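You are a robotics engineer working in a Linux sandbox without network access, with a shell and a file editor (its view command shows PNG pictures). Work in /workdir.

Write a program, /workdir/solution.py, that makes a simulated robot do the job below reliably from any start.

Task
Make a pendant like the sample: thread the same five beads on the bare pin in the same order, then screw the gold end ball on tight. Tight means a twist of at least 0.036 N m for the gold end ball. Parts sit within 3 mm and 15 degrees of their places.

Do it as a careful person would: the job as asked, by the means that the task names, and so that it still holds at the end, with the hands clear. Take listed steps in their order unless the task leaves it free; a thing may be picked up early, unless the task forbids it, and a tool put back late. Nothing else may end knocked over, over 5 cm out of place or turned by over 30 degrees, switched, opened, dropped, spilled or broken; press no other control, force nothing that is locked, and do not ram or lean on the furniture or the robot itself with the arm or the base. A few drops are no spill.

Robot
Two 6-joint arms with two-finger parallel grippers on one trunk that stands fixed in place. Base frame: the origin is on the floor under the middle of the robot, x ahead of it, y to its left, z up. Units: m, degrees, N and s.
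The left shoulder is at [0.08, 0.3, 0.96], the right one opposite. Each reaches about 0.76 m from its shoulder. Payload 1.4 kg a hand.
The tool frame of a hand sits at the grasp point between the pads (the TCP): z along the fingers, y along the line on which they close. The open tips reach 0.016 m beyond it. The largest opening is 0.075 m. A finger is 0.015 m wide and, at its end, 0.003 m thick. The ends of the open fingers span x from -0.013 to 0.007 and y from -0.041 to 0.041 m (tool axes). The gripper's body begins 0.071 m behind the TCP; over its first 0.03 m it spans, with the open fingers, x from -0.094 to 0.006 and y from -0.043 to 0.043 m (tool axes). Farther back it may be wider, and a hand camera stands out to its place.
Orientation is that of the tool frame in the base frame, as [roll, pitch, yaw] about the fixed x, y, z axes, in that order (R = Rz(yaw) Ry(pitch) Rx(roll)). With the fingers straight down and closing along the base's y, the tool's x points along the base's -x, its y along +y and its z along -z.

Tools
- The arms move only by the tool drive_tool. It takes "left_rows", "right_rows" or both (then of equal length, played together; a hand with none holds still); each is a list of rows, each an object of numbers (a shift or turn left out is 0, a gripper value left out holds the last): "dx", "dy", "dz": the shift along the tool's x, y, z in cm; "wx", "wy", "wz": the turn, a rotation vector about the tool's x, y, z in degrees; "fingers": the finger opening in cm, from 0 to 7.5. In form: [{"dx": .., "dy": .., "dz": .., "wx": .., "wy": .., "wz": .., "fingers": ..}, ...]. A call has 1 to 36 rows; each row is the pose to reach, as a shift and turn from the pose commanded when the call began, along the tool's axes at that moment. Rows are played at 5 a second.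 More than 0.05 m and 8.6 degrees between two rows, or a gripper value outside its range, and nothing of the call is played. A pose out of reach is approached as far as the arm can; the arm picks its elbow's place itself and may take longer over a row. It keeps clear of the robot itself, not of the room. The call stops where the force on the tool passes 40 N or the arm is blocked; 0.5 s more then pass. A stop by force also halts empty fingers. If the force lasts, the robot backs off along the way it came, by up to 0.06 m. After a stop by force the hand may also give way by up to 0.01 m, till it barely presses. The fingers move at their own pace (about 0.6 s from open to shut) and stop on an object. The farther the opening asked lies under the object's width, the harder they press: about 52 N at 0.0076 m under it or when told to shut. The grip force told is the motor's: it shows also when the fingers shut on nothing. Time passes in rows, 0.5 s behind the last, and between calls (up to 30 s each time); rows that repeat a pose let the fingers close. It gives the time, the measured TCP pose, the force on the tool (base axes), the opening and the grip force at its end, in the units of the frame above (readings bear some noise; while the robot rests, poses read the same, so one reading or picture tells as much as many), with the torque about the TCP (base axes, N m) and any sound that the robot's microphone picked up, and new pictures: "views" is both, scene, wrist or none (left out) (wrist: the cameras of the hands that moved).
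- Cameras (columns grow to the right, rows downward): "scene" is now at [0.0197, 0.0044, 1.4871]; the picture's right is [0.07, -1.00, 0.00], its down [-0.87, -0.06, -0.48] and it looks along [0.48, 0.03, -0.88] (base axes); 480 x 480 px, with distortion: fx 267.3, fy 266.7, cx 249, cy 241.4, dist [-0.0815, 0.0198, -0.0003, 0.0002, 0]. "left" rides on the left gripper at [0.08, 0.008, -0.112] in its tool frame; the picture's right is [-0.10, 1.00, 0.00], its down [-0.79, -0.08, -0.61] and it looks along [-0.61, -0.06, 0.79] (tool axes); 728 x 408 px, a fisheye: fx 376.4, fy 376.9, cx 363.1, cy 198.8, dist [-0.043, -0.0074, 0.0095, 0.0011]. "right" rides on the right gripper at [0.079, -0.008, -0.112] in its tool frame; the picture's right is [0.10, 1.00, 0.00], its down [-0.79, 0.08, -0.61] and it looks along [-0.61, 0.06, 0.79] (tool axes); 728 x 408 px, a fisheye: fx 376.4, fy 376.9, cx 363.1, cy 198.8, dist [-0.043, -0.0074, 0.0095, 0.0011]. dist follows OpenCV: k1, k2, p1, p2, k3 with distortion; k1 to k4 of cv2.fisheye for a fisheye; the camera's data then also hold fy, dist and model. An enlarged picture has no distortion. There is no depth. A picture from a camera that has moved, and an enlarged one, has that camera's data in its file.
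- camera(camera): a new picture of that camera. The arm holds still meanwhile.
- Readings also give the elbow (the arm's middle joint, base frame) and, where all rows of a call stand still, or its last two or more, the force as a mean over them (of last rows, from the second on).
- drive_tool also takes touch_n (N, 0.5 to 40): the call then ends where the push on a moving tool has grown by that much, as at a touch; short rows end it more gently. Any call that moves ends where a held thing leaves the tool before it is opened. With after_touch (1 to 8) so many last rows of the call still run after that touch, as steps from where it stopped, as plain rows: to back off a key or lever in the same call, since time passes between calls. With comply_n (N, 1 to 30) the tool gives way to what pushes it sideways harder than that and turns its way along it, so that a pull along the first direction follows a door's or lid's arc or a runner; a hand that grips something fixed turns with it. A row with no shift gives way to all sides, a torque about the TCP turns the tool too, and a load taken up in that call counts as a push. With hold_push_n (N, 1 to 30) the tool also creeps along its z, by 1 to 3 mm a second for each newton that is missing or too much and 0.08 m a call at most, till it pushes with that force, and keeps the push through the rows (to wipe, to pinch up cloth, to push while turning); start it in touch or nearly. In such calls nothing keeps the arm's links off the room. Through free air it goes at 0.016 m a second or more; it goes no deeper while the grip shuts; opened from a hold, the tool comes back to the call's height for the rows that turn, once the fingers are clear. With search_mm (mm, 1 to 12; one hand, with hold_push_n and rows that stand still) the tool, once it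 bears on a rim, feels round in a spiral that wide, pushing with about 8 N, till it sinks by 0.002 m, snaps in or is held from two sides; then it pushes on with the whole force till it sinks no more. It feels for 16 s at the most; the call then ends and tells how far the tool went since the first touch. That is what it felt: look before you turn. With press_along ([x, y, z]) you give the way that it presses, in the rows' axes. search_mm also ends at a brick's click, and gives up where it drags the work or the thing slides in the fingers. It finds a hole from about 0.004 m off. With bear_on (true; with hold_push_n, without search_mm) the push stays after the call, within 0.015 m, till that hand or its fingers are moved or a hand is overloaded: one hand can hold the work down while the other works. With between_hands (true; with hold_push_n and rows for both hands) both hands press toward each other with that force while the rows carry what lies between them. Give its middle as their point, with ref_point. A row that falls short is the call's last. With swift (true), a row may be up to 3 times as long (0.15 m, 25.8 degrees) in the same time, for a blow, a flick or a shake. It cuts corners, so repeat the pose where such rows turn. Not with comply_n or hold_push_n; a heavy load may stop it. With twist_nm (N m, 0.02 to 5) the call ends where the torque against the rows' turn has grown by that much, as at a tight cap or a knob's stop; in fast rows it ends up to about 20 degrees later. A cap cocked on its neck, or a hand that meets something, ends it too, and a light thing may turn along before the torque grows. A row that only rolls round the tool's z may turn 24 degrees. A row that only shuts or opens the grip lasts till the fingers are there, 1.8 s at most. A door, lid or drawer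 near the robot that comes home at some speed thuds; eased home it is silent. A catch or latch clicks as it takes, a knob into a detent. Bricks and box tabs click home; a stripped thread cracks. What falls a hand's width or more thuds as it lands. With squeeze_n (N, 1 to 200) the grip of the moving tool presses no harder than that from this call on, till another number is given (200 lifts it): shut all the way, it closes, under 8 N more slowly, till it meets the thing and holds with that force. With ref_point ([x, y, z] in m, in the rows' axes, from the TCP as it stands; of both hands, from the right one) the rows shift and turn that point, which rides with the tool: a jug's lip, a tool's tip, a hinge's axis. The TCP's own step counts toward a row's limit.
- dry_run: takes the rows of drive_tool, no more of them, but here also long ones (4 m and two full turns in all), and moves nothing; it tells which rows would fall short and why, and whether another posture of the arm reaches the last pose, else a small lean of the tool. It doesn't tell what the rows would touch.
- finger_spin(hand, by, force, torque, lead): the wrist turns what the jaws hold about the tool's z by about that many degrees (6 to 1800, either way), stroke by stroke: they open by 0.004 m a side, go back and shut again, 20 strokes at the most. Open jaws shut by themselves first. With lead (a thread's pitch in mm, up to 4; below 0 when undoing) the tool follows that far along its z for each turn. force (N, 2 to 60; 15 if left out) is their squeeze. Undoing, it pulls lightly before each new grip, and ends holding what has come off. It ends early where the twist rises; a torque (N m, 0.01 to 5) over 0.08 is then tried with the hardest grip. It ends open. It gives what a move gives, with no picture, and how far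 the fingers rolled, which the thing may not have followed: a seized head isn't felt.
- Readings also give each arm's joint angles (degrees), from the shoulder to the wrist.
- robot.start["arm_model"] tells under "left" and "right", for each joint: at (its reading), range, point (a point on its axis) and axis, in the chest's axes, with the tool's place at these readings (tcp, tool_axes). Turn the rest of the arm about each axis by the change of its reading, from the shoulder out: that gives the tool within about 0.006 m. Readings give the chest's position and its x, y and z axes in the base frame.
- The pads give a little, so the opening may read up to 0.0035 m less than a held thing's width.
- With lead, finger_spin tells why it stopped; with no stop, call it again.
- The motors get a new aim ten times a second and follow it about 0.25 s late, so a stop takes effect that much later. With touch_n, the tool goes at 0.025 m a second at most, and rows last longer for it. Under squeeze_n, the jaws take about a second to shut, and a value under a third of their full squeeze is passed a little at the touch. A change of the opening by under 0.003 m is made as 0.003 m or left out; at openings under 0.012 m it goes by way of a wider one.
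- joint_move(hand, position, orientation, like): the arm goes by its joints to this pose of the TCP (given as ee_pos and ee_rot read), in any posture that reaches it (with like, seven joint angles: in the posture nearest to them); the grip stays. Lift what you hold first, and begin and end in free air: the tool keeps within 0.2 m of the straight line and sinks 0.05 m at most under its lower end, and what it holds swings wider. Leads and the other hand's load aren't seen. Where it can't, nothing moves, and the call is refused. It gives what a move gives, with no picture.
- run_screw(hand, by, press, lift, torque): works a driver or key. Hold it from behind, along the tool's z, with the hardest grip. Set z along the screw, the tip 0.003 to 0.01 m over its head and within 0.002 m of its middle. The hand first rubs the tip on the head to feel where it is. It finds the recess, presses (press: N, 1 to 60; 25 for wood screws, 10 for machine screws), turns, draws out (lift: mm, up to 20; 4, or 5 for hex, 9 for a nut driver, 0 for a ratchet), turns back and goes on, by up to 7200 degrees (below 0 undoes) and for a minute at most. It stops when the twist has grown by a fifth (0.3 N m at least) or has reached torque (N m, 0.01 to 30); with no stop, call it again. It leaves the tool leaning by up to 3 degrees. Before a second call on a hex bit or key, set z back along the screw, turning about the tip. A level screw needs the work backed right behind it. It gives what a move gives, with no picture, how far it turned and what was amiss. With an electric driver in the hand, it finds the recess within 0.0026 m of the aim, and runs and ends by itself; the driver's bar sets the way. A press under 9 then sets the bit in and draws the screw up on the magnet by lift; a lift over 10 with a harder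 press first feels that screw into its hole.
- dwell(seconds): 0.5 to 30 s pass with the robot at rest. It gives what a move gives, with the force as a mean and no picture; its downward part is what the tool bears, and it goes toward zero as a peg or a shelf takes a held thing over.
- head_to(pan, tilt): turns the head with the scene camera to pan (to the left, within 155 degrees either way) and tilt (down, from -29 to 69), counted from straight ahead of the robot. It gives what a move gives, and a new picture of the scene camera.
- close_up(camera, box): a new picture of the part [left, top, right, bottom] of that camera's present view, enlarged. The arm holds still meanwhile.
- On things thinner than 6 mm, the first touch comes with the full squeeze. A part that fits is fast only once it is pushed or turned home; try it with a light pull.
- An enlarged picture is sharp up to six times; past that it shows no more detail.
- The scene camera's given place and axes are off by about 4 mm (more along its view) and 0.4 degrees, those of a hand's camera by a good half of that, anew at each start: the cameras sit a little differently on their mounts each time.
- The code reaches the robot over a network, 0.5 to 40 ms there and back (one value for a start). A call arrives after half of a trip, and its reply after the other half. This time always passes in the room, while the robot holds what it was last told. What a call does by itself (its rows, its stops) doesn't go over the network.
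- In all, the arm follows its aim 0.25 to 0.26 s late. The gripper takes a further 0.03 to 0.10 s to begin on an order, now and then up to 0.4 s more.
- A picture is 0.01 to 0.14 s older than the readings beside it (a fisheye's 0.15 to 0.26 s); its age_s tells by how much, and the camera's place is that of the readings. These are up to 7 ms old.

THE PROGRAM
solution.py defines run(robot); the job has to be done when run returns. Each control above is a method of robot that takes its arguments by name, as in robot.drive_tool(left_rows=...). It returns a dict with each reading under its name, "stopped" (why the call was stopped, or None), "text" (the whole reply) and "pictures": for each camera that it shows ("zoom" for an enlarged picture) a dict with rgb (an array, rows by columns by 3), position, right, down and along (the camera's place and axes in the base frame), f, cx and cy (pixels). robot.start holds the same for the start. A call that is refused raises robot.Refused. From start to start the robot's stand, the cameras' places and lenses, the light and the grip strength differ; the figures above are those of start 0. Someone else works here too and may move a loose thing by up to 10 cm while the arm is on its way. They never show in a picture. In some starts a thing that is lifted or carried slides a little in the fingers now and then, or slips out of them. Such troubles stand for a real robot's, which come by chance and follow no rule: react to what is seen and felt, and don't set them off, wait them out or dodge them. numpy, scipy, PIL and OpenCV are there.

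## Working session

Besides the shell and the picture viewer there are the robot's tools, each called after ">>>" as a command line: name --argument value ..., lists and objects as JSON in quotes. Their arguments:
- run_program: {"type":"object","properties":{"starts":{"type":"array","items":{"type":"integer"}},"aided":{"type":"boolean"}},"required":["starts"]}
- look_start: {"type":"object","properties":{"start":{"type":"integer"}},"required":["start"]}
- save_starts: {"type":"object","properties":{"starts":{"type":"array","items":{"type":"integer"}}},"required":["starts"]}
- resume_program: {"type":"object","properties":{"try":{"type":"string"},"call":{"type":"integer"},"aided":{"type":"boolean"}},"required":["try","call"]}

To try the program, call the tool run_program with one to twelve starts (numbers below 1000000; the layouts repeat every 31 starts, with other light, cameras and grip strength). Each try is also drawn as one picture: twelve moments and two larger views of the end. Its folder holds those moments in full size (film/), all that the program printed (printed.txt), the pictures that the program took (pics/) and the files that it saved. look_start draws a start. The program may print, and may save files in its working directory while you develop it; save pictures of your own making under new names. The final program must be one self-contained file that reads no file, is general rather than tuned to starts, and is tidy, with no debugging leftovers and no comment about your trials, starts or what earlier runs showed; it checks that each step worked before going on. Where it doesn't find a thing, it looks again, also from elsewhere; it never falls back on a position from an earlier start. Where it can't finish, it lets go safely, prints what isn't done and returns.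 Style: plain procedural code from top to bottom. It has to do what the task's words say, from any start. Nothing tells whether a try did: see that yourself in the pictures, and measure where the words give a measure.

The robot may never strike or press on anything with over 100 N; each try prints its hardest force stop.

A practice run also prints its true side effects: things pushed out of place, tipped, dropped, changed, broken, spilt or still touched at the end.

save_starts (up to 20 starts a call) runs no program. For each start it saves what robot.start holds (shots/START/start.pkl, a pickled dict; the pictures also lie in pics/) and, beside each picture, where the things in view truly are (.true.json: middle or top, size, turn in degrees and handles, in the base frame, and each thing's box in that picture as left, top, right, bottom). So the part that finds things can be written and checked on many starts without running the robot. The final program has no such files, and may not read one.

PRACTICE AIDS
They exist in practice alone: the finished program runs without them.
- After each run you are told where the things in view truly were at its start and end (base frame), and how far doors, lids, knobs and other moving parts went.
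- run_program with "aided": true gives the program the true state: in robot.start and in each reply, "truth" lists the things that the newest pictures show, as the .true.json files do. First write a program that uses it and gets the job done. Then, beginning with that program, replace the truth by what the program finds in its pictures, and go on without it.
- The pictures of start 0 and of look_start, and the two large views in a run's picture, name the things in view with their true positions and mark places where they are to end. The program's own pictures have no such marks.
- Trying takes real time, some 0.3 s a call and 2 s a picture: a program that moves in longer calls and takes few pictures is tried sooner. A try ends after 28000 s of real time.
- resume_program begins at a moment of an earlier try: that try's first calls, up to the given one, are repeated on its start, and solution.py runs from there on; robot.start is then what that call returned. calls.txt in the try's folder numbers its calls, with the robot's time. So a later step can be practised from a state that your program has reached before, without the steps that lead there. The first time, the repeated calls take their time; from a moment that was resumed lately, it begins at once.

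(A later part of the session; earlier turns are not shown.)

>>> run_program --starts '[8,10,11,12,14,15,16,19,22,23,24,27]' --aided true

```text
start 8: the program ran to its end; ended at 774 s after 495 calls; force stops 0; side effects: none; picture: runs/037_start8/film.png
truly, at the start (base frame, m): green glass bead middle [0.505, 0.11, 0.824], turned -90.0 degrees; fluted silver bead middle [0.425, -0.11, 0.823], turned -90.0 degrees; white pearl bead middle [0.43, 0.155, 0.825], turned -90.0 degrees; pink glass bead middle [0.505, 0.155, 0.824], turned -90.0 degrees; black glass bead middle [0.43, 0.065, 0.823], turned -90.0 degrees; gold end ball middle [0.425, -0.155, 0.826], turned -90.0 degrees; blue glass bead middle [0.43, 0.11, 0.824], turned -90.0 degrees; sample pendant middle [0.525, -0.135, 0.861], turned -90.0 degrees; red glass bead middle [0.425, -0.065, 0.823], turned -90.0 degrees; packing drawer middle [0.553, 0.25, 0.699], slid to 0.0 (shut 0.0, open 0.28); terminal enter key middle [0.651, -0.174, 0.827], slid to -0.0 (shut 0.0, open 0.002); terminal zero key middle [0.651, -0.15, 0.827], slid to -0.0 (shut 0.0, open 0.002); terminal nine key middle [0.672, -0.174, 0.827], slid to -0.0 (shut 0.0, open 0.002); bare pendant pin middle [0.475, 0.0, 0.857], turned -90.0 degrees; terminal clear key middle [0.651, -0.126, 0.827], slid to -0.0 (shut 0.0, open 0.002); bead board middle [0.475, 0.0, 0.816], turned -90.0 degrees
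truly, at the end (base frame, m): green glass bead middle [0.475, 0.0, 0.841], turned -105.0 degrees; fluted silver bead middle [0.476, 0.0, 0.851], turned -93.0 degrees; white pearl bead middle [0.475, 0.0, 0.862], turned -102.0 degrees; pink glass bead middle [0.475, 0.0, 0.874], turned -113.0 degrees; black glass bead middle [0.475, 0.0, 0.884], turned -99.0 degrees; gold end ball middle [0.475, 0.0, 0.895], turned -169.0 degrees; blue glass bead middle [0.43, 0.11, 0.824], turned -90.0 degrees; sample pendant middle [0.525, -0.135, 0.861], turned -90.0 degrees; red glass bead middle [0.425, -0.065, 0.823], turned -90.0 degrees; packing drawer middle [0.553, 0.25, 0.699], slid to 0.0 (shut 0.0, open 0.28); terminal enter key middle [0.651, -0.174, 0.827], slid to -0.0 (shut 0.0, open 0.002); bare pendant pin middle [0.475, 0.0, 0.857], turned -92.0 degrees; terminal zero key middle [0.651, -0.15, 0.827], slid to -0.0 (shut 0.0, open 0.002); bead board middle [0.475, 0.0, 0.816], turned -90.0 degrees; terminal nine key middle [0.672, -0.174, 0.827], slid to -0.0 (shut 0.0, open 0.002); terminal clear key middle [0.651, -0.126, 0.827], slid to -0.0 (shut 0.0, open 0.002)
truly, parts that move: packing drawer slides from 0 (shut) to 280 (open) mm: 0 at the start, 0 to 0 on the way, 0 at the end; terminal enter key slides from 0 (shut) to 2 (open) mm: -0 at the start, -0 to -0 on the way, -0 at the end; terminal zero key slides from 0 (shut) to 2 (open) mm: -0 at the start, -0 to -0 on the way, -0 at the end; terminal nine key slides from 0 (shut) to 2 (open) mm: -0 at the start, -0 to -0 on the way, -0 at the end; terminal clear key slides from 0 (shut) to 2 (open) mm: -0 at the start, -0 to -0 on the way, -0 at the end; terminal eight key slides from 0 (shut) to 2 (open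) mm: -0 at the start, -0 to -0 on the way, -0 at the end; terminal seven key slides from 0 (shut) to 2 (open) mm: -0 at the start, -0 to -0 on the way, -0 at the end; pink ring box lid turns from 0 (shut) to 100 (open) degrees: -0 at the start, -0 to -0 on the way, -0 at the end
Done: green, silver, white, pink, black and the gold ball, screwed tight.

start 10: the program ran to its end; ended at 463 s after 302 calls; force stops 0; side effects: none; picture: runs/037_start10/film.png
truly, at the start (base frame, m): green glass bead middle [0.505, 0.16, 0.824], turned -90.0 degrees; fluted silver bead middle [0.425, -0.06, 0.823], turned -90.0 degrees; white pearl bead middle [0.43, 0.205, 0.825], turned -90.0 degrees; pink glass bead middle [0.505, 0.205, 0.824], turned -90.0 degrees; black glass bead middle [0.43, 0.115, 0.823], turned -90.0 degrees; gold end ball middle [0.425, -0.105, 0.826], turned -90.0 degrees; blue glass bead middle [0.43, 0.16, 0.824], turned -90.0 degrees; packing drawer middle [0.553, 0.3, 0.699], slid to 0.0 (shut 0.0, open 0.28); sample pendant middle [0.525, -0.085, 0.861], turned -90.0 degrees; bare pendant pin middle [0.475, 0.05, 0.857], turned -90.0 degrees; bead board middle [0.475, 0.05, 0.816], turned -90.0 degrees; red glass bead middle [0.425, -0.015, 0.823], turned -90.0 degrees; terminal enter key middle [0.651, -0.124, 0.827], slid to -0.0 (shut 0.0, open 0.002); terminal zero key middle [0.651, -0.1, 0.827], slid to -0.0 (shut 0.0, open 0.002); terminal nine key middle [0.672, -0.124, 0.827], slid to -0.0 (shut 0.0, open 0.002); terminal clear key middle [0.651, -0.076, 0.827], slid to -0.0 (shut 0.0, open 0.002)
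truly, at the end (base frame, m): green glass bead middle [0.476, 0.05, 0.841], turned -99.0 degrees; fluted silver bead middle [0.475, 0.05, 0.851], turned -79.0 degrees; white pearl bead middle [0.476, 0.05, 0.862], turned -101.0 degrees; pink glass bead middle [0.475, 0.05, 0.874], turned -125.0 degrees; black glass bead middle [0.475, 0.05, 0.884], turned -90.0 degrees; gold end ball middle [0.425, -0.102, 0.827], turned -90.0 degrees; blue glass bead middle [0.43, 0.16, 0.824], turned -90.0 degrees; sample pendant middle [0.525, -0.085, 0.861], turned -90.0 degrees; packing drawer middle [0.553, 0.3, 0.699], slid to 0.0 (shut 0.0, open 0.28); bare pendant pin middle [0.475, 0.05, 0.857], turned -90.0 degrees; bead board middle [0.475, 0.05, 0.816], turned -90.0 degrees; red glass bead middle [0.425, -0.015, 0.823], turned -90.0 degrees; terminal enter key middle [0.651, -0.124, 0.827], slid to -0.0 (shut 0.0, open 0.002); terminal zero key middle [0.651, -0.1, 0.827], slid to -0.0 (shut 0.0, open 0.002); terminal nine key middle [0.672, -0.124, 0.827], slid to -0.0 (shut 0.0, open 0.002)
truly, parts that move: packing drawer slides from 0 (shut) to 280 (open) mm: 0 at the start, 0 to 0 on the way, 0 at the end; terminal enter key slides from 0 (shut) to 2 (open) mm: -0 at the start, -0 to -0 on the way, -0 at the end; terminal zero key slides from 0 (shut) to 2 (open) mm: -0 at the start, -0 to -0 on the way, -0 at the end; terminal nine key slides from 0 (shut) to 2 (open) mm: -0 at the start, -0 to -0 on the way, -0 at the end; terminal clear key slides from 0 (shut) to 2 (open) mm: -0 at the start, -0 to -0 on the way, -0 at the end; terminal eight key slides from 0 (shut) to 2 (open) mm: -0 at the start, -0 to -0 on the way, -0 at the end; terminal six key slides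 from 0 (shut) to 2 (open) mm: -0 at the start, -0 to -0 on the way, -0 at the end; terminal seven key slides from 0 (shut) to 2 (open) mm: -0 at the start, -0 to -0 on the way, -0 at the end
the pin is not where it was; looking again
the pin is not where it was; looking again
the pin is not where it was; looking again
the pin is not where it was; looking again
Not done: the gold part could not be put on the pin. Beads of the sample: ['green', 'silver', 'white', 'pink', 'black']; on the pin: ['green', 'silver', 'white', 'pink', 'black']; the ball is not known to be tight.

start 11: the program ran to its end; ended at 741 s after 482 calls; force stops 0; side effects: none; picture: runs/037_start11/film.png
truly, at the start (base frame, m): green glass bead middle [0.455, 0.16, 0.824], turned -90.0 degrees; fluted silver bead middle [0.375, -0.06, 0.823], turned -90.0 degrees; white pearl bead middle [0.38, 0.205, 0.825], turned -90.0 degrees; pink glass bead middle [0.455, 0.205, 0.824], turned -90.0 degrees; black glass bead middle [0.38, 0.115, 0.823], turned -90.0 degrees; gold end ball middle [0.375, -0.105, 0.826], turned -90.0 degrees; blue glass bead middle [0.38, 0.16, 0.824], turned -90.0 degrees; packing drawer middle [0.503, 0.3, 0.699], slid to 0.0 (shut 0.0, open 0.28); sample pendant middle [0.475, -0.085, 0.861], turned -90.0 degrees; bare pendant pin middle [0.425, 0.05, 0.857], turned -90.0 degrees; bead board middle [0.425, 0.05, 0.816], turned -90.0 degrees; terminal enter key middle [0.601, -0.124, 0.827], slid to -0.0 (shut 0.0, open 0.002); terminal nine key middle [0.622, -0.124, 0.827], slid to -0.0 (shut 0.0, open 0.002); terminal zero key middle [0.601, -0.1, 0.827], slid to -0.0 (shut 0.0, open 0.002); red glass bead middle [0.375, -0.015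, 0.823], turned -90.0 degrees; terminal eight key middle [0.622, -0.1, 0.827], slid to -0.0 (shut 0.0, open 0.002)
truly, at the end (base frame, m): green glass bead middle [0.425, 0.05, 0.841], turned -102.0 degrees; fluted silver bead middle [0.425, 0.051, 0.851], turned -78.0 degrees; white pearl bead middle [0.425, 0.05, 0.862], turned -103.0 degrees; pink glass bead middle [0.425, 0.05, 0.874], turned -111.0 degrees; black glass bead middle [0.424, 0.05, 0.884], turned -92.0 degrees; gold end ball middle [0.425, 0.05, 0.896], turned -84.0 degrees; blue glass bead middle [0.38, 0.16, 0.824], turned -90.0 degrees; sample pendant middle [0.475, -0.085, 0.861], turned -90.0 degrees; packing drawer middle [0.503, 0.3, 0.699], slid to 0.0 (shut 0.0, open 0.28); bare pendant pin middle [0.425, 0.05, 0.857], turned -90.0 degrees; bead board middle [0.425, 0.05, 0.816], turned -90.0 degrees; red glass bead middle [0.375, -0.015, 0.823], turned -90.0 degrees; terminal enter key middle [0.601, -0.124, 0.827], slid to -0.0 (shut 0.0, open 0.002); terminal zero key middle [0.601, -0.1, 0.827], slid to -0.0 (shut 0.0, open 0.002); terminal nine key middle [0.622, -0.124, 0.827], slid to -0.0 (shut 0.0, open 0.002); terminal eight key middle [0.622, -0.1, 0.827], slid to -0.0 (shut 0.0, open 0.002)
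truly, parts that move: packing drawer slides from 0 (shut) to 280 (open) mm: 0 at the start, 0 to 0 on the way, 0 at the end; terminal enter key slides from 0 (shut) to 2 (open) mm: -0 at the start, -0 to -0 on the way, -0 at the end; terminal nine key slides from 0 (shut) to 2 (open) mm: -0 at the start, -0 to -0 on the way, -0 at the end; terminal zero key slides from 0 (shut) to 2 (open) mm: -0 at the start, -0 to -0 on the way, -0 at the end; terminal eight key slides from 0 (shut) to 2 (open) mm: -0 at the start, -0 to -0 on the way, -0 at the end; terminal six key slides from 0 (shut) to 2 (open) mm: -0 at the start, -0 to -0 on the way, -0 at the end; terminal clear key slides from 0 (shut) to 2 (open) mm: -0 at the start, -0 to -0 on the way, -0 at the end; terminal five key slides from 0 (shut) to 2 (open) mm: -0 at the start, -0 to -0 on the way, -0 at the end
Not done: the right arm was stopped: stopped in row 5 (right hand): the held thing left the tool; the commanded pose is now the measured one. Beads of the sample: ['green', 'silver', 'white', 'pink', 'black']; on the pin: ['green', 'silver', 'white', 'pink', 'black']; the ball is not known to be tight.

start 12: the program ran to its end; ended at 741 s after 490 calls; force stops 0; side effects: none; picture: runs/037_start12/film.png
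truly, at the start (base frame, m): green glass bead middle [0.455, -0.04, 0.824], turned -90.0 degrees; fluted silver bead middle [0.375, -0.26, 0.823], turned -90.0 degrees; white pearl bead middle [0.38, 0.005, 0.825], turned -90.0 degrees; pink glass bead middle [0.455, 0.005, 0.824], turned -90.0 degrees; black glass bead middle [0.38, -0.085, 0.823], turned -90.0 degrees; gold end ball middle [0.375, -0.305, 0.826], turned -90.0 degrees; sample pendant middle [0.475, -0.285, 0.861], turned -90.0 degrees; red glass bead middle [0.375, -0.215, 0.823], turned -90.0 degrees; bare pendant pin middle [0.425, -0.15, 0.857], turned -90.0 degrees; bead board middle [0.425, -0.15, 0.816], turned -90.0 degrees; terminal zero key middle [0.601, -0.3, 0.827], slid to -0.0 (shut 0.0, open 0.002); terminal clear key middle [0.601, -0.276, 0.827], slid to -0.0 (shut 0.0, open 0.002); terminal enter key middle [0.601, -0.324, 0.827], slid to -0.0 (shut 0.0, open 0.002); terminal eight key middle [0.622, -0.3, 0.827], slid to -0.0 (shut 0.0, open 0.002); terminal seven key middle [0.622, -0.276, 0.827], slid to -0.0 (shut 0.0, open 0.002); terminal nine key middle [0.622, -0.324, 0.827], slid to -0.0 (shut 0.0, open 0.002)
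truly, at the end (base frame, m): green glass bead middle [0.425, -0.149, 0.841], turned -98.0 degrees; fluted silver bead middle [0.425, -0.15, 0.851], turned -87.0 degrees; white pearl bead middle [0.425, -0.149, 0.862], turned -113.0 degrees; pink glass bead middle [0.426, -0.149, 0.874], turned -107.0 degrees; black glass bead middle [0.426, -0.149, 0.884], turned -108.0 degrees; gold end ball middle [0.426, -0.15, 0.895], turned -160.0 degrees; sample pendant middle [0.476, -0.285, 0.861], turned -90.0 degrees; red glass bead middle [0.376, -0.215, 0.823], turned -90.0 degrees; bare pendant pin middle [0.426, -0.15, 0.857], turned -92.0 degrees; bead board middle [0.426, -0.15, 0.816], turned -90.0 degrees; terminal enter key middle [0.601, -0.324, 0.827], slid to -0.0 (shut 0.0, open 0.002); terminal zero key middle [0.601, -0.3, 0.827], slid to -0.0 (shut 0.0, open 0.002); terminal clear key middle [0.601, -0.276, 0.827], slid to -0.0 (shut 0.0, open 0.002); terminal nine key middle [0.622, -0.324, 0.827], slid to -0.0 (shut 0.0, open 0.002); terminal eight key middle [0.622, -0.3, 0.827], slid to -0.0 (shut 0.0, open 0.002); terminal seven key middle [0.622, -0.276, 0.827], slid to -0.0 (shut 0.0, open 0.002)
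truly, parts that move: terminal zero key slides from 0 (shut) to 2 (open) mm: -0 at the start, -0 to -0 on the way, -0 at the end; terminal clear key slides from 0 (shut) to 2 (open) mm: -0 at the start, -0 to -0 on the way, -0 at the end; terminal enter key slides from 0 (shut) to 2 (open) mm: -0 at the start, -0 to -0 on the way, -0 at the end; terminal eight key slides from 0 (shut) to 2 (open) mm: -0 at the start, -0 to -0 on the way, -0 at the end; terminal seven key slides from 0 (shut) to 2 (open) mm: -0 at the start, -0 to -0 on the way, -0 at the end; terminal nine key slides from 0 (shut) to 2 (open) mm: -0 at the start, -0 to -0 on the way, -0 at the end; packing drawer slides from 0 (shut) to 280 (open) mm: 0 at the start, 0 to 0 on the way, 0 at the end; pink ring box lid turns from 0 (shut) to 100 (open) degrees: -0 at the start, -0 to -0 on the way, -0 at the end
Done: green, silver, white, pink, black and the gold ball, screwed tight.

start 14: the program ran to its end; ended at 770 s after 493 calls; force stops 0; side effects: none; picture: runs/037_start14/film.png
truly, at the start (base frame, m): green glass bead middle [0.455, 0.06, 0.824], turned -90.0 degrees; fluted silver bead middle [0.375, -0.16, 0.823], turned -90.0 degrees; white pearl bead middle [0.38, 0.105, 0.825], turned -90.0 degrees; pink glass bead middle [0.455, 0.105, 0.824], turned -90.0 degrees; black glass bead middle [0.38, 0.015, 0.823], turned -90.0 degrees; gold end ball middle [0.375, -0.205, 0.826], turned -90.0 degrees; sample pendant middle [0.475, -0.185, 0.861], turned -90.0 degrees; red glass bead middle [0.375, -0.115, 0.823], turned -90.0 degrees; terminal enter key middle [0.601, -0.224, 0.827], slid to -0.0 (shut 0.0, open 0.002); terminal zero key middle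 [0.601, -0.2, 0.827], slid to -0.0 (shut 0.0, open 0.002); packing drawer middle [0.503, 0.2, 0.699], slid to 0.0 (shut 0.0, open 0.28); terminal nine key middle [0.622, -0.224, 0.827], slid to -0.0 (shut 0.0, open 0.002); terminal clear key middle [0.601, -0.176, 0.827], slid to -0.0 (shut 0.0, open 0.002); blue glass bead middle [0.38, 0.06, 0.824], turned -90.0 degrees; terminal eight key middle [0.622, -0.2, 0.827], slid to -0.0 (shut 0.0, open 0.002); bare pendant pin middle [0.425, -0.05, 0.857], turned -90.0 degrees
truly, at the end (base frame, m): green glass bead middle [0.425, -0.051, 0.841], turned -99.0 degrees; fluted silver bead middle [0.425, -0.051, 0.851], turned -87.0 degrees; white pearl bead middle [0.425, -0.05, 0.862], turned -111.0 degrees; pink glass bead middle [0.425, -0.05, 0.874], turned -111.0 degrees; black glass bead middle [0.425, -0.05, 0.884], turned -108.0 degrees; gold end ball middle [0.425, -0.05, 0.895], turned -157.0 degrees; sample pendant middle [0.475, -0.185, 0.861], turned -90.0 degrees; red glass bead middle [0.375, -0.115, 0.823], turned -90.0 degrees; terminal enter key middle [0.601, -0.224, 0.827], slid to -0.0 (shut 0.0, open 0.002); blue glass bead middle [0.38, 0.06, 0.824], turned -90.0 degrees; bare pendant pin middle [0.425, -0.05, 0.857], turned -92.0 degrees; terminal zero key middle [0.601, -0.2, 0.827], slid to -0.0 (shut 0.0, open 0.002); terminal nine key middle [0.622, -0.224, 0.827], slid to -0.0 (shut 0.0, open 0.002); bead board middle [0.425, -0.05, 0.816], turned -90.0 degrees; terminal clear key middle [0.601, -0.176, 0.827], slid to -0.0 (shut 0.0, open 0.002); terminal eight key middle [0.622, -0.2, 0.827], slid to -0.0 (shut 0.0, open 0.002)
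truly, parts that move: terminal enter key slides from 0 (shut) to 2 (open) mm: -0 at the start, -0 to -0 on the way, -0 at the end; terminal zero key slides from 0 (shut) to 2 (open) mm: -0 at the start, -0 to -0 on the way, -0 at the end; packing drawer slides from 0 (shut) to 280 (open) mm: 0 at the start, 0 to 0 on the way, 0 at the end; terminal nine key slides from 0 (shut) to 2 (open) mm: -0 at the start, -0 to -0 on the way, -0 at the end; terminal clear key slides from 0 (shut) to 2 (open) mm: -0 at the start, -0 to -0 on the way, -0 at the end; terminal eight key slides from 0 (shut) to 2 (open) mm: -0 at the start, -0 to -0 on the way, -0 at the end; terminal seven key slides from 0 (shut) to 2 (open) mm: -0 at the start, -0 to -0 on the way, -0 at the end; terminal six key slides from 0 (shut) to 2 (open) mm: -0 at the start, -0 to -0 on the way, -0 at the end
Done: green, silver, white, pink, black and the gold ball, screwed tight.

start 15: the program ran to its end; ended at 799 s after 516 calls; force stops 0; side effects: none; picture: runs/037_start15/film.png
truly, at the start (base frame, m): green glass bead middle [0.405, 0.06, 0.824], turned -90.0 degrees; fluted silver bead middle [0.325, -0.16, 0.823], turned -90.0 degrees; white pearl bead middle [0.33, 0.105, 0.825], turned -90.0 degrees; pink glass bead middle [0.405, 0.105, 0.824], turned -90.0 degrees; black glass bead middle [0.33, 0.015, 0.823], turned -90.0 degrees; gold end ball middle [0.325, -0.205, 0.826], turned -90.0 degrees; sample pendant middle [0.425, -0.185, 0.861], turned -90.0 degrees; terminal enter key middle [0.551, -0.224, 0.827], slid to -0.0 (shut 0.0, open 0.002); terminal zero key middle [0.551, -0.2, 0.827], slid to -0.0 (shut 0.0, open 0.002); terminal nine key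 middle [0.572, -0.224, 0.827], slid to -0.0 (shut 0.0, open 0.002); terminal clear key middle [0.551, -0.176, 0.827], slid to -0.0 (shut 0.0, open 0.002); terminal eight key middle [0.572, -0.2, 0.827], slid to -0.0 (shut 0.0, open 0.002); red glass bead middle [0.325, -0.115, 0.823], turned -90.0 degrees; terminal six key middle [0.593, -0.224, 0.827], slid to -0.0 (shut 0.0, open 0.002); packing drawer middle [0.453, 0.2, 0.699], slid to 0.0 (shut 0.0, open 0.28); terminal seven key middle [0.572, -0.176, 0.827], slid to -0.0 (shut 0.0, open 0.002)
truly, at the end (base frame, m): green glass bead middle [0.376, -0.05, 0.841], turned -102.0 degrees; fluted silver bead middle [0.376, -0.05, 0.851], turned -94.0 degrees; white pearl bead middle [0.376, -0.051, 0.862], turned -97.0 degrees; pink glass bead middle [0.376, -0.05, 0.874], turned -110.0 degrees; black glass bead middle [0.376, -0.05, 0.884], turned -109.0 degrees; gold end ball middle [0.375, -0.05, 0.895], turned -179.0 degrees; sample pendant middle [0.425, -0.185, 0.861], turned -90.0 degrees; red glass bead middle [0.325, -0.115, 0.823], turned -90.0 degrees; terminal enter key middle [0.551, -0.224, 0.827], slid to -0.0 (shut 0.0, open 0.002); terminal zero key middle [0.551, -0.2, 0.827], slid to -0.0 (shut 0.0, open 0.002); terminal nine key middle [0.572, -0.224, 0.827], slid to -0.0 (shut 0.0, open 0.002); terminal clear key middle [0.551, -0.176, 0.827], slid to -0.0 (shut 0.0, open 0.002); terminal eight key middle [0.572, -0.2, 0.827], slid to -0.0 (shut 0.0, open 0.002); terminal six key middle [0.593, -0.224, 0.827], slid to -0.0 (shut 0.0, open 0.002); bare pendant pin middle [0.375, -0.05, 0.857], turned -92.0 degrees; blue glass bead middle [0.33, 0.06, 0.824], turned -90.0 degrees
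truly, parts that move: terminal enter key slides from 0 (shut) to 2 (open) mm: -0 at the start, -0 to -0 on the way, -0 at the end; terminal zero key slides from 0 (shut) to 2 (open) mm: -0 at the start, -0 to -0 on the way, -0 at the end; terminal nine key slides from 0 (shut) to 2 (open) mm: -0 at the start, -0 to -0 on the way, -0 at the end; terminal clear key slides from 0 (shut) to 2 (open) mm: -0 at the start, -0 to -0 on the way, -0 at the end; terminal eight key slides from 0 (shut) to 2 (open) mm: -0 at the start, -0 to -0 on the way, -0 at the end; terminal six key slides from 0 (shut) to 2 (open) mm: -0 at the start, -0 to -0 on the way, -0 at the end; packing drawer slides from 0 (shut) to 280 (open) mm: 0 at the start, 0 to 0 on the way, 0 at the end; terminal seven key slides from 0 (shut) to 2 (open) mm: -0 at the start, -0 to -0 on the way, -0 at the end
Done: green, silver, white, pink, black and the gold ball, screwed tight.

start 16: the program ran to its end; ended at 722 s after 459 calls; force stops 0; side effects: none; picture: runs/037_start16/film.png
truly, at the start (base frame, m): green glass bead middle [0.555, 0.11, 0.824], turned -90.0 degrees; fluted silver bead middle [0.475, -0.11, 0.823], turned -90.0 degrees; white pearl bead middle [0.48, 0.155, 0.825], turned -90.0 degrees; pink glass bead middle [0.555, 0.155, 0.824], turned -90.0 degrees; black glass bead middle [0.48, 0.065, 0.823], turned -90.0 degrees; gold end ball middle [0.475, -0.155, 0.826], turned -90.0 degrees; blue glass bead middle [0.48, 0.11, 0.824], turned -90.0 degrees; sample pendant middle [0.575, -0.135, 0.861], turned -90.0 degrees; red glass bead middle [0.475, -0.065, 0.823], turned -90.0 degrees; packing drawer middle [0.603, 0.25, 0.699], slid to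 0.0 (shut 0.0, open 0.28); bare pendant pin middle [0.525, 0.0, 0.857], turned -90.0 degrees; bead board middle [0.525, 0.0, 0.816], turned -90.0 degrees; terminal enter key middle [0.701, -0.174, 0.827], slid to -0.0 (shut 0.0, open 0.002); terminal zero key middle [0.701, -0.15, 0.827], slid to -0.0 (shut 0.0, open 0.002); terminal nine key middle [0.722, -0.174, 0.827], slid to -0.0 (shut 0.0, open 0.002); terminal clear key middle [0.701, -0.126, 0.827], slid to -0.0 (shut 0.0, open 0.002)
truly, at the end (base frame, m): green glass bead middle [0.525, 0.0, 0.841], turned -102.0 degrees; fluted silver bead middle [0.525, 0.001, 0.851], turned -90.0 degrees; white pearl bead middle [0.525, 0.0, 0.862], turned -100.0 degrees; pink glass bead middle [0.525, 0.0, 0.874], turned -107.0 degrees; black glass bead middle [0.525, 0.001, 0.884], turned -92.0 degrees; gold end ball middle [0.525, 0.0, 0.897], turned 156.0 degrees; blue glass bead middle [0.48, 0.11, 0.824], turned -90.0 degrees; sample pendant middle [0.575, -0.135, 0.861], turned -90.0 degrees; red glass bead middle [0.475, -0.065, 0.823], turned -90.0 degrees; packing drawer middle [0.603, 0.25, 0.699], slid to 0.0 (shut 0.0, open 0.28); bare pendant pin middle [0.525, 0.0, 0.857], turned -90.0 degrees; bead board middle [0.525, 0.0, 0.816], turned -90.0 degrees; terminal enter key middle [0.701, -0.174, 0.827], slid to -0.0 (shut 0.0, open 0.002); terminal zero key middle [0.701, -0.15, 0.827], slid to -0.0 (shut 0.0, open 0.002)
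truly, parts that move: packing drawer slides from 0 (shut) to 280 (open) mm: 0 at the start, 0 to 0 on the way, 0 at the end; terminal enter key slides from 0 (shut) to 2 (open) mm: -0 at the start, -0 to -0 on the way, -0 at the end; terminal zero key slides from 0 (shut) to 2 (open) mm: -0 at the start, -0 to -0 on the way, -0 at the end; terminal nine key slides from 0 (shut) to 2 (open) mm: -0 at the start, -0 to -0 on the way, -0 at the end; terminal clear key slides from 0 (shut) to 2 (open) mm: -0 at the start, -0 to -0 on the way, -0 at the end; terminal eight key slides from 0 (shut) to 2 (open) mm: -0 at the start, -0 to -0 on the way, -0 at the end; terminal seven key slides from 0 (shut) to 2 (open) mm: -0 at the start, -0 to -0 on the way, -0 at the end; pink ring box lid turns from 0 (shut) to 100 (open) degrees: -0 at the start, -0 to -0 on the way, -0 at the end
Not done: the right arm was stopped: stopped in row 5 (right hand): the held thing left the tool; the commanded pose is now the measured one. Beads of the sample: ['green', 'silver', 'white', 'pink', 'black']; on the pin: ['green', 'silver', 'white', 'pink', 'black']; the ball is not known to be tight.

start 19: the program ran to its end; ended at 777 s after 513 calls; force stops 0; side effects: none; picture: runs/037_start19/film.png
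truly, at the start (base frame, m): green glass bead middle [0.505, 0.01, 0.824], turned -90.0 degrees; fluted silver bead middle [0.425, -0.21, 0.823], turned -90.0 degrees; white pearl bead middle [0.43, 0.055, 0.825], turned -90.0 degrees; pink glass bead middle [0.505, 0.055, 0.824], turned -90.0 degrees; black glass bead middle [0.43, -0.035, 0.823], turned -90.0 degrees; gold end ball middle [0.425, -0.255, 0.826], turned -90.0 degrees; sample pendant middle [0.525, -0.235, 0.861], turned -90.0 degrees; red glass bead middle [0.425, -0.165, 0.823], turned -90.0 degrees; bare pendant pin middle [0.475, -0.1, 0.857], turned -90.0 degrees; bead board middle [0.475, -0.1, 0.816], turned -90.0 degrees; terminal enter key middle [0.651, -0.274, 0.827], slid to -0.0 (shut 0.0, open 0.002); terminal zero key middle [0.651, -0.25, 0.827], slid to -0.0 (shut 0.0, open 0.002); terminal clear key middle [0.651, -0.226, 0.827], slid to -0.0 (shut 0.0, open 0.002); terminal nine key middle [0.672, -0.274, 0.827], slid to -0.0 (shut 0.0, open 0.002); packing drawer middle [0.553, 0.15, 0.699], slid to 0.0 (shut 0.0, open 0.28); terminal eight key middle [0.672, -0.25, 0.827], slid to -0.0 (shut 0.0, open 0.002)
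truly, at the end (base frame, m): green glass bead middle [0.476, -0.1, 0.841], turned -98.0 degrees; fluted silver bead middle [0.476, -0.1, 0.851], turned -87.0 degrees; white pearl bead middle [0.476, -0.099, 0.862], turned -110.0 degrees; pink glass bead middle [0.476, -0.099, 0.874], turned -107.0 degrees; black glass bead middle [0.476, -0.099, 0.884], turned -109.0 degrees; gold end ball middle [0.475, -0.1, 0.895], turned -167.0 degrees; sample pendant middle [0.525, -0.235, 0.861], turned -90.0 degrees; red glass bead middle [0.425, -0.165, 0.823], turned -90.0 degrees; bare pendant pin middle [0.475, -0.1, 0.857], turned -92.0 degrees; bead board middle [0.475, -0.1, 0.816], turned -90.0 degrees; terminal enter key middle [0.651, -0.274, 0.827], slid to -0.0 (shut 0.0, open 0.002); terminal zero key middle [0.651, -0.25, 0.827], slid to -0.0 (shut 0.0, open 0.002); terminal clear key middle [0.651, -0.226, 0.827], slid to -0.0 (shut 0.0, open 0.002); terminal nine key middle [0.672, -0.274, 0.827], slid to -0.0 (shut 0.0, open 0.002); blue glass bead middle [0.43, 0.01, 0.824], turned -90.0 degrees; terminal eight key middle [0.672, -0.25, 0.827], slid to -0.0 (shut 0.0, open 0.002)
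truly, parts that move: terminal enter key slides from 0 (shut) to 2 (open) mm: -0 at the start, -0 to -0 on the way, -0 at the end; terminal zero key slides from 0 (shut) to 2 (open) mm: -0 at the start, -0 to -0 on the way, -0 at the end; terminal clear key slides from 0 (shut) to 2 (open) mm: -0 at the start, -0 to -0 on the way, -0 at the end; terminal nine key slides from 0 (shut) to 2 (open) mm: -0 at the start, -0 to -0 on the way, -0 at the end; packing drawer slides from 0 (shut) to 280 (open) mm: 0 at the start, 0 to 0 on the way, 0 at the end; terminal eight key slides from 0 (shut) to 2 (open) mm: -0 at the start, -0 to -0 on the way, -0 at the end; terminal seven key slides from 0 (shut) to 2 (open) mm: -0 at the start, -0 to -0 on the way, -0 at the end; pink ring box lid turns from 0 (shut) to 100 (open) degrees: -0 at the start, -0 to -0 on the way, -0 at the end
Done: green, silver, white, pink, black and the gold ball, screwed tight.

start 22: the program ran to its end; ended at 903 s after 574 calls; force stops 0; side effects: none; picture: runs/037_start22/film.png
truly, at the start (base frame, m): green glass bead middle [0.555, 0.11, 0.824], turned -90.0 degrees; fluted silver bead middle [0.475, -0.11, 0.823], turned -90.0 degrees; white pearl bead middle [0.48, 0.155, 0.825], turned -90.0 degrees; pink glass bead middle [0.555, 0.155, 0.824], turned -90.0 degrees; black glass bead middle [0.48, 0.065, 0.823], turned -90.0 degrees; gold end ball middle [0.475, -0.155, 0.826], turned -90.0 degrees; blue glass bead middle [0.48, 0.11, 0.824], turned -90.0 degrees; sample pendant middle [0.575, -0.135, 0.861], turned -90.0 degrees; red glass bead middle [0.475, -0.065, 0.823], turned -90.0 degrees; packing drawer middle [0.603, 0.25, 0.699], slid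 to 0.0 (shut 0.0, open 0.28); bare pendant pin middle [0.525, 0.0, 0.857], turned -90.0 degrees; bead board middle [0.525, 0.0, 0.816], turned -90.0 degrees; terminal enter key middle [0.701, -0.174, 0.827], slid to -0.0 (shut 0.0, open 0.002); terminal zero key middle [0.701, -0.15, 0.827], slid to -0.0 (shut 0.0, open 0.002); terminal nine key middle [0.722, -0.174, 0.827], slid to -0.0 (shut 0.0, open 0.002); terminal clear key middle [0.701, -0.126, 0.827], slid to -0.0 (shut 0.0, open 0.002)
truly, at the end (base frame, m): green glass bead middle [0.525, 0.001, 0.841], turned -100.0 degrees; fluted silver bead middle [0.525, 0.001, 0.851], turned -91.0 degrees; white pearl bead middle [0.525, 0.001, 0.862], turned -87.0 degrees; pink glass bead middle [0.525, 0.0, 0.874], turned -115.0 degrees; black glass bead middle [0.525, 0.0, 0.884], turned -103.0 degrees; gold end ball middle [0.525, 0.0, 0.895], turned 166.0 degrees; blue glass bead middle [0.48, 0.11, 0.824], turned -90.0 degrees; sample pendant middle [0.575, -0.135, 0.861], turned -90.0 degrees; red glass bead middle [0.475, -0.065, 0.823], turned -90.0 degrees; packing drawer middle [0.603, 0.25, 0.699], slid to 0.0 (shut 0.0, open 0.28); bare pendant pin middle [0.525, 0.0, 0.857], turned -91.0 degrees; bead board middle [0.525, 0.0, 0.816], turned -90.0 degrees; terminal enter key middle [0.701, -0.174, 0.827], slid to -0.0 (shut 0.0, open 0.002)
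truly, parts that move: packing drawer slides from 0 (shut) to 280 (open) mm: 0 at the start, 0 to 0 on the way, 0 at the end; terminal enter key slides from 0 (shut) to 2 (open) mm: -0 at the start, -0 to -0 on the way, -0 at the end; terminal zero key slides from 0 (shut) to 2 (open) mm: -0 at the start, -0 to -0 on the way, -0 at the end; terminal nine key slides from 0 (shut) to 2 (open) mm: -0 at the start, -0 to -0 on the way, -0 at the end; terminal clear key slides from 0 (shut) to 2 (open) mm: -0 at the start, -0 to -0 on the way, -0 at the end; terminal eight key slides from 0 (shut) to 2 (open) mm: -0 at the start, -0 to -0 on the way, -0 at the end; terminal seven key slides from 0 (shut) to 2 (open) mm: -0 at the start, -0 to -0 on the way, -0 at the end; pink ring box lid turns from 0 (shut) to 100 (open) degrees: -0 at the start, -0 to -0 on the way, -0 at the end
Done: green, silver, white, pink, black and the gold ball, screwed tight.

start 23: the program ran to its end; ended at 830 s after 523 calls; force stops 0; side effects: none; picture: runs/037_start23/film.png
truly, at the start (base frame, m): green glass bead middle [0.505, 0.11, 0.824], turned -90.0 degrees; fluted silver bead middle [0.425, -0.11, 0.823], turned -90.0 degrees; white pearl bead middle [0.43, 0.155, 0.825], turned -90.0 degrees; pink glass bead middle [0.505, 0.155, 0.824], turned -90.0 degrees; black glass bead middle [0.43, 0.065, 0.823], turned -90.0 degrees; gold end ball middle [0.425, -0.155, 0.826], turned -90.0 degrees; blue glass bead middle [0.43, 0.11, 0.824], turned -90.0 degrees; sample pendant middle [0.525, -0.135, 0.861], turned -90.0 degrees; red glass bead middle [0.425, -0.065, 0.823], turned -90.0 degrees; packing drawer middle [0.553, 0.25, 0.699], slid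 to 0.0 (shut 0.0, open 0.28); terminal enter key middle [0.651, -0.174, 0.827], slid to -0.0 (shut 0.0, open 0.002); terminal zero key middle [0.651, -0.15, 0.827], slid to -0.0 (shut 0.0, open 0.002); terminal nine key middle [0.672, -0.174, 0.827], slid to -0.0 (shut 0.0, open 0.002); terminal clear key middle [0.651, -0.126, 0.827], slid to -0.0 (shut 0.0, open 0.002); bare pendant pin middle [0.475, 0.0, 0.857], turned -90.0 degrees; bead board middle [0.475, 0.0, 0.816], turned -90.0 degrees
truly, at the end (base frame, m): green glass bead middle [0.475, 0.0, 0.841], turned -99.0 degrees; fluted silver bead middle [0.475, 0.0, 0.851], turned -93.0 degrees; white pearl bead middle [0.475, 0.0, 0.862], turned -104.0 degrees; pink glass bead middle [0.475, 0.0, 0.874], turned -114.0 degrees; black glass bead middle [0.475, 0.0, 0.884], turned -100.0 degrees; gold end ball middle [0.475, 0.0, 0.895], turned -171.0 degrees; blue glass bead middle [0.43, 0.11, 0.824], turned -90.0 degrees; sample pendant middle [0.525, -0.135, 0.861], turned -90.0 degrees; red glass bead middle [0.425, -0.065, 0.823], turned -90.0 degrees; packing drawer middle [0.553, 0.25, 0.699], slid to 0.0 (shut 0.0, open 0.28); terminal enter key middle [0.651, -0.174, 0.827], slid to -0.0 (shut 0.0, open 0.002); bare pendant pin middle [0.475, 0.0, 0.857], turned -92.0 degrees; terminal zero key middle [0.651, -0.15, 0.827], slid to -0.0 (shut 0.0, open 0.002); terminal nine key middle [0.672, -0.174, 0.827], slid to -0.0 (shut 0.0, open 0.002); bead board middle [0.475, 0.0, 0.816], turned -90.0 degrees; terminal clear key middle [0.651, -0.126, 0.827], slid to -0.0 (shut 0.0, open 0.002)
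truly, parts that move: packing drawer slides from 0 (shut) to 280 (open) mm: 0 at the start, 0 to 0 on the way, 0 at the end; terminal enter key slides from 0 (shut) to 2 (open) mm: -0 at the start, -0 to -0 on the way, -0 at the end; terminal zero key slides from 0 (shut) to 2 (open) mm: -0 at the start, -0 to -0 on the way, -0 at the end; terminal nine key slides from 0 (shut) to 2 (open) mm: -0 at the start, -0 to -0 on the way, -0 at the end; terminal clear key slides from 0 (shut) to 2 (open) mm: -0 at the start, -0 to -0 on the way, -0 at the end; terminal eight key slides from 0 (shut) to 2 (open) mm: -0 at the start, -0 to -0 on the way, -0 at the end; terminal seven key slides from 0 (shut) to 2 (open) mm: -0 at the start, -0 to -0 on the way, -0 at the end; pink ring box lid turns from 0 (shut) to 100 (open) degrees: -0 at the start, -0 to -0 on the way, -0 at the end
Done: green, silver, white, pink, black and the gold ball, screwed tight.

start 24: the program ran to its end; ended at 825 s after 553 calls; force stops 0; side effects: none; picture: runs/037_start24/film.png
truly, at the start (base frame, m): green glass bead middle [0.505, 0.01, 0.824], turned -90.0 degrees; fluted silver bead middle [0.425, -0.21, 0.823], turned -90.0 degrees; white pearl bead middle [0.43, 0.055, 0.825], turned -90.0 degrees; pink glass bead middle [0.505, 0.055, 0.824], turned -90.0 degrees; black glass bead middle [0.43, -0.035, 0.823], turned -90.0 degrees; gold end ball middle [0.425, -0.255, 0.826], turned -90.0 degrees; sample pendant middle [0.525, -0.235, 0.861], turned -90.0 degrees; red glass bead middle [0.425, -0.165, 0.823], turned -90.0 degrees; bare pendant pin middle [0.475, -0.1, 0.857], turned -90.0 degrees; bead board middle [0.475, -0.1, 0.816], turned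 -90.0 degrees; terminal enter key middle [0.651, -0.274, 0.827], slid to -0.0 (shut 0.0, open 0.002); terminal zero key middle [0.651, -0.25, 0.827], slid to -0.0 (shut 0.0, open 0.002); terminal clear key middle [0.651, -0.226, 0.827], slid to -0.0 (shut 0.0, open 0.002); terminal nine key middle [0.672, -0.274, 0.827], slid to -0.0 (shut 0.0, open 0.002); terminal eight key middle [0.672, -0.25, 0.827], slid to -0.0 (shut 0.0, open 0.002); packing drawer middle [0.553, 0.15, 0.699], slid to 0.0 (shut 0.0, open 0.28)
truly, at the end (base frame, m): green glass bead middle [0.476, -0.1, 0.841], turned -99.0 degrees; fluted silver bead middle [0.476, -0.101, 0.851], turned -82.0 degrees; white pearl bead middle [0.475, -0.1, 0.862], turned -111.0 degrees; pink glass bead middle [0.475, -0.1, 0.874], turned -107.0 degrees; black glass bead middle [0.476, -0.1, 0.884], turned -109.0 degrees; gold end ball middle [0.475, -0.1, 0.895], turned -162.0 degrees; sample pendant middle [0.525, -0.235, 0.861], turned -90.0 degrees; red glass bead middle [0.425, -0.165, 0.823], turned -90.0 degrees; bare pendant pin middle [0.475, -0.1, 0.857], turned -92.0 degrees; bead board middle [0.475, -0.1, 0.816], turned -90.0 degrees; terminal enter key middle [0.651, -0.274, 0.827], slid to -0.0 (shut 0.0, open 0.002); terminal zero key middle [0.651, -0.25, 0.827], slid to -0.0 (shut 0.0, open 0.002); terminal clear key middle [0.651, -0.226, 0.827], slid to -0.0 (shut 0.0, open 0.002); terminal nine key middle [0.672, -0.274, 0.827], slid to -0.0 (shut 0.0, open 0.002); terminal eight key middle [0.672, -0.25, 0.827], slid to -0.0 (shut 0.0, open 0.002); terminal seven key middle [0.672, -0.226, 0.827], slid to -0.0 (shut 0.0, open 0.002)
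truly, parts that move: terminal enter key slides from 0 (shut) to 2 (open) mm: -0 at the start, -0 to -0 on the way, -0 at the end; terminal zero key slides from 0 (shut) to 2 (open) mm: -0 at the start, -0 to -0 on the way, -0 at the end; terminal clear key slides from 0 (shut) to 2 (open) mm: -0 at the start, -0 to -0 on the way, -0 at the end; terminal nine key slides from 0 (shut) to 2 (open) mm: -0 at the start, -0 to -0 on the way, -0 at the end; terminal eight key slides from 0 (shut) to 2 (open) mm: -0 at the start, -0 to -0 on the way, -0 at the end; packing drawer slides from 0 (shut) to 280 (open) mm: 0 at the start, 0 to 0 on the way, 0 at the end; terminal seven key slides from 0 (shut) to 2 (open) mm: -0 at the start, -0 to -0 on the way, -0 at the end; pink ring box lid turns from 0 (shut) to 100 (open) degrees: -0 at the start, -0 to -0 on the way, -0 at the end
Done: green, silver, white, pink, black and the gold ball, screwed tight.

start 27: the program ran to its end; ended at 527 s after 343 calls; force stops 0; side effects: none; picture: runs/037_start27/film.png
truly, at the start (base frame, m): green glass bead middle [0.555, 0.11, 0.824], turned -90.0 degrees; fluted silver bead middle [0.475, -0.11, 0.823], turned -90.0 degrees; white pearl bead middle [0.48, 0.155, 0.825], turned -90.0 degrees; pink glass bead middle [0.555, 0.155, 0.824], turned -90.0 degrees; black glass bead middle [0.48, 0.065, 0.823], turned -90.0 degrees; gold end ball middle [0.475, -0.155, 0.826], turned -90.0 degrees; blue glass bead middle [0.48, 0.11, 0.824], turned -90.0 degrees; sample pendant middle [0.575, -0.135, 0.861], turned -90.0 degrees; red glass bead middle [0.475, -0.065, 0.823], turned -90.0 degrees; packing drawer middle [0.603, 0.25, 0.699], slid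 to 0.0 (shut 0.0, open 0.28); bare pendant pin middle [0.525, 0.0, 0.857], turned -90.0 degrees; bead board middle [0.525, 0.0, 0.816], turned -90.0 degrees; terminal enter key middle [0.701, -0.174, 0.827], slid to -0.0 (shut 0.0, open 0.002); terminal zero key middle [0.701, -0.15, 0.827], slid to -0.0 (shut 0.0, open 0.002); terminal nine key middle [0.722, -0.174, 0.827], slid to -0.0 (shut 0.0, open 0.002); terminal clear key middle [0.701, -0.126, 0.827], slid to -0.0 (shut 0.0, open 0.002)
truly, at the end (base frame, m): green glass bead middle [0.525, 0.0, 0.841], turned -99.0 degrees; fluted silver bead middle [0.525, 0.0, 0.851], turned -90.0 degrees; white pearl bead middle [0.525, 0.0, 0.862], turned -96.0 degrees; pink glass bead middle [0.525, 0.0, 0.874], turned -105.0 degrees; black glass bead middle [0.525, 0.0, 0.884], turned -93.0 degrees; gold end ball middle [0.525, 0.0, 0.898], turned 116.0 degrees; blue glass bead middle [0.48, 0.11, 0.824], turned -90.0 degrees; sample pendant middle [0.575, -0.135, 0.861], turned -90.0 degrees; red glass bead middle [0.475, -0.065, 0.823], turned -90.0 degrees; packing drawer middle [0.603, 0.25, 0.699], slid to 0.0 (shut 0.0, open 0.28); bare pendant pin middle [0.525, 0.0, 0.857], turned -90.0 degrees; terminal enter key middle [0.701, -0.174, 0.827], slid to -0.0 (shut 0.0, open 0.002); bead board middle [0.525, 0.0, 0.816], turned -90.0 degrees; terminal zero key middle [0.701, -0.15, 0.827], slid to -0.0 (shut 0.0, open 0.002); terminal nine key middle [0.722, -0.174, 0.827], slid to -0.0 (shut 0.0, open 0.002)
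truly, parts that move: packing drawer slides from 0 (shut) to 280 (open) mm: 0 at the start, 0 to 0 on the way, 0 at the end; terminal enter key slides from 0 (shut) to 2 (open) mm: -0 at the start, -0 to -0 on the way, -0 at the end; terminal zero key slides from 0 (shut) to 2 (open) mm: -0 at the start, -0 to -0 on the way, -0 at the end; terminal nine key slides from 0 (shut) to 2 (open) mm: -0 at the start, -0 to -0 on the way, -0 at the end; terminal clear key slides from 0 (shut) to 2 (open) mm: -0 at the start, -0 to -0 on the way, -0 at the end; terminal eight key slides from 0 (shut) to 2 (open) mm: -0 at the start, -0 to -0 on the way, -0 at the end; terminal seven key slides from 0 (shut) to 2 (open) mm: -0 at the start, -0 to -0 on the way, -0 at the end; pink ring box lid turns from 0 (shut) to 100 (open) degrees: -0 at the start, -0 to -0 on the way, -0 at the end
Not done: the fingers missed the gold ball. Beads of the sample: ['green', 'silver', 'white', 'pink', 'black']; on the pin: ['green', 'silver', 'white', 'pink', 'black']; the ball is not known to be tight.
```

```bash
cd /workdir
sed -n '/HAND gold/,$p' runs/037_start10/dbg.txt | grep -v -E "board|holder \[|balls|survey" | cut -c1-200 | head -24; for s in 11 16 27; do echo == $s; tail -14 runs/037_start$s/dbg.txt | cut -c1-200; done
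```

```text
 337.6 HAND gold right
 350.0     sight blue 0.02 [-28.04 -32.41]
 350.0     sight red 0.41 [ 9.32 -9.15]
 350.0     sight gold 0.56 [11.18 38.62]
 350.0 zeros right [ 3.69 -2.64 -1.2   1.64  2.01 -2.36] [ 0.2 39. ]
 350.0     sight blue 0.02 [ 2.69 -7.12]
 350.0     sight red 0.37 [ 0.22 -0.68]
 350.0     sight gold 0.12 [ 7.41 -8.63]
 350.0 zeros right [ 1.24  0.06  0.16  0.17 -0.74  0.22] [0.]
 352.7     sight blue 0.23 [-7.39 -0.34]
 352.7     sight red 0.62 [ 1.11 -1.04]
 352.7     sight gold 0.53 [ 4.06 47.9 ]
 352.7 zeros right [ 5.32  1.78  0.81  0.1   5.71 -1.17] [ 1.1 37.3  0.8]
 352.7     sight blue 0.02 [10.29 -2.73]
 352.7     sight red 0.62 [ 0.74 -0.84]
 352.7     sight gold 0.13 [ 7.59 -6.01]
 352.7 zeros right [ 1.05  0.38  0.02  0.09 -0.45  2.55] [0.2 0.2]
 355.6     sight blue 0.02 [-49.02  17.97]
 355.6     sight red 0.68 [-0.87 -2.09]
 355.6     sight gold 0.5 [ 0.05 46.3 ]
 355.6 zeros right [ 9.07  0.37  2.34 -0.92 11.68  0.38] [ 0.5 38.2  1.2  0.9]
 355.6     sight blue 0.01 [-6.25 -1.54]
 355.6     sight red 0.69 [ 0.01 -0.51]
 355.6     sight gold 0.14 [  7.43 -10.48]
== 11
 705.3    fingers right 0 0.0125 20.0  []
 711.6 twist 25 [0.04, 0.07, 0.01, 0.04] [-2.8, -2.8, 0.1] [ 1.04 -1.59 -0.55]
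 713.3    fingers right 0.026 0.0255 0.0  []
 713.3 STROKE 17 0.04
 719.4    ball 0.39 [0.94 3.83 2.9 ] ([0, 0, 0], 0) ([0, 0, -39], 0)
 719.4    miss [ 1.78 -2.05 -0.63] -2.0
 722.0    ball 0.41 [0.4  2.63 1.46] ([0, 0, 0], 0) ([0, 0, -39], 0)
 722.0    miss [-0.44  1.59  0.76] 0.6
 724.6    ball 0.44 [0.53 2.82 2.97] ([0, 0, 0], 0) ([0, 0, -39], 0)
 724.6    miss [-0.32  0.47 -1.28] 0.4
 726.6    fingers right 0 0.0125 20.3  []
 730.0    stopped right stopped in row 5 (right hand): the held thing left the tool; the commanded pose is now the measured one
 731.1    fingers left 0.03 0.0304 0.1  []
 732.5    fingers right 0.03 0.0299 0.0  []
== 16
 683.6    ball 0.43 [ 0.8   1.56 -0.01] ([0, 0, 1], 0) ([0, 0, -39], 0)
 683.6    miss [-0.16  1.37 -1.42] 0.5
 685.6    fingers right 0 0.0129 21.9  []
 691.8 twist 25 [0.08, 0.09, 0.03, 0.07] [2.9, 2.1, 0.9] [ 0.72 -0.48  2.61]
 693.8    fingers right 0.026 0.0257 0.0  []
 693.8 STROKE 9 0.068
 699.9    ball 0.41 [-1.01  1.98  1.49] ([0, 0, 1], 0) ([0, 0, -39], 0)
 699.9    miss [-0.02  0.12  3.25] 0.1
 702.6    ball 0.42 [-0.4   2.22  1.53] ([0, 0, 1], 0) ([0, 0, -39], 0)
 702.6    miss [-0.74 -0.52 -2.02] 0.6
 704.4    fingers right 0 0.0125 22.3  []
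 709.6    stopped right stopped in row 5 (right hand): the held thing left the tool; the commanded pose is now the measured one
 710.7    fingers left 0.03 0.0308 0.1  []
 712.0    fingers right 0.03 0.03 0.1  []
== 27
 491.8    fingers right 0.026 0.0259 0.1  []
 491.8 STROKE 0 0.05
 497.9    ball 0.45 [-0.4  -0.77  1.53] ([0, 0, 2], 0) ([0, 0, -39], 0)
 497.9    miss [-0.03  0.39  1.78] 0.1
 500.1    fingers right 0 0.0131 11.0  []
 506.2 twist 10 [0.04, 0.1, 0.05, 0.04] [-2.8, -3.4, -0.1] [-2.27 -0.01 -0.73]
 507.6    fingers right 0.026 0.0259 0.1  []
 507.6 STROKE 1 0.058
 513.7    ball 0.47 [-1.56 -0.68 -0.01] ([0, 0, 2], 0) ([0, 0, -39], 0)
 513.7    miss [ 0.05  1.11 -2.37] 0.3
 515.5    stopped right stopped in row 2 (right hand): the held thing left the tool; the commanded pose is now the measured one
 515.5    fingers right 0 0.0 0.4 stopped in row 2 (right hand): the held thing left the tool; the commanded pose is now the measured one []
 516.6    fingers left 0.03 0.031 0.0  []
 518.0    fingers right 0.03 0.0301 0.1  []
```

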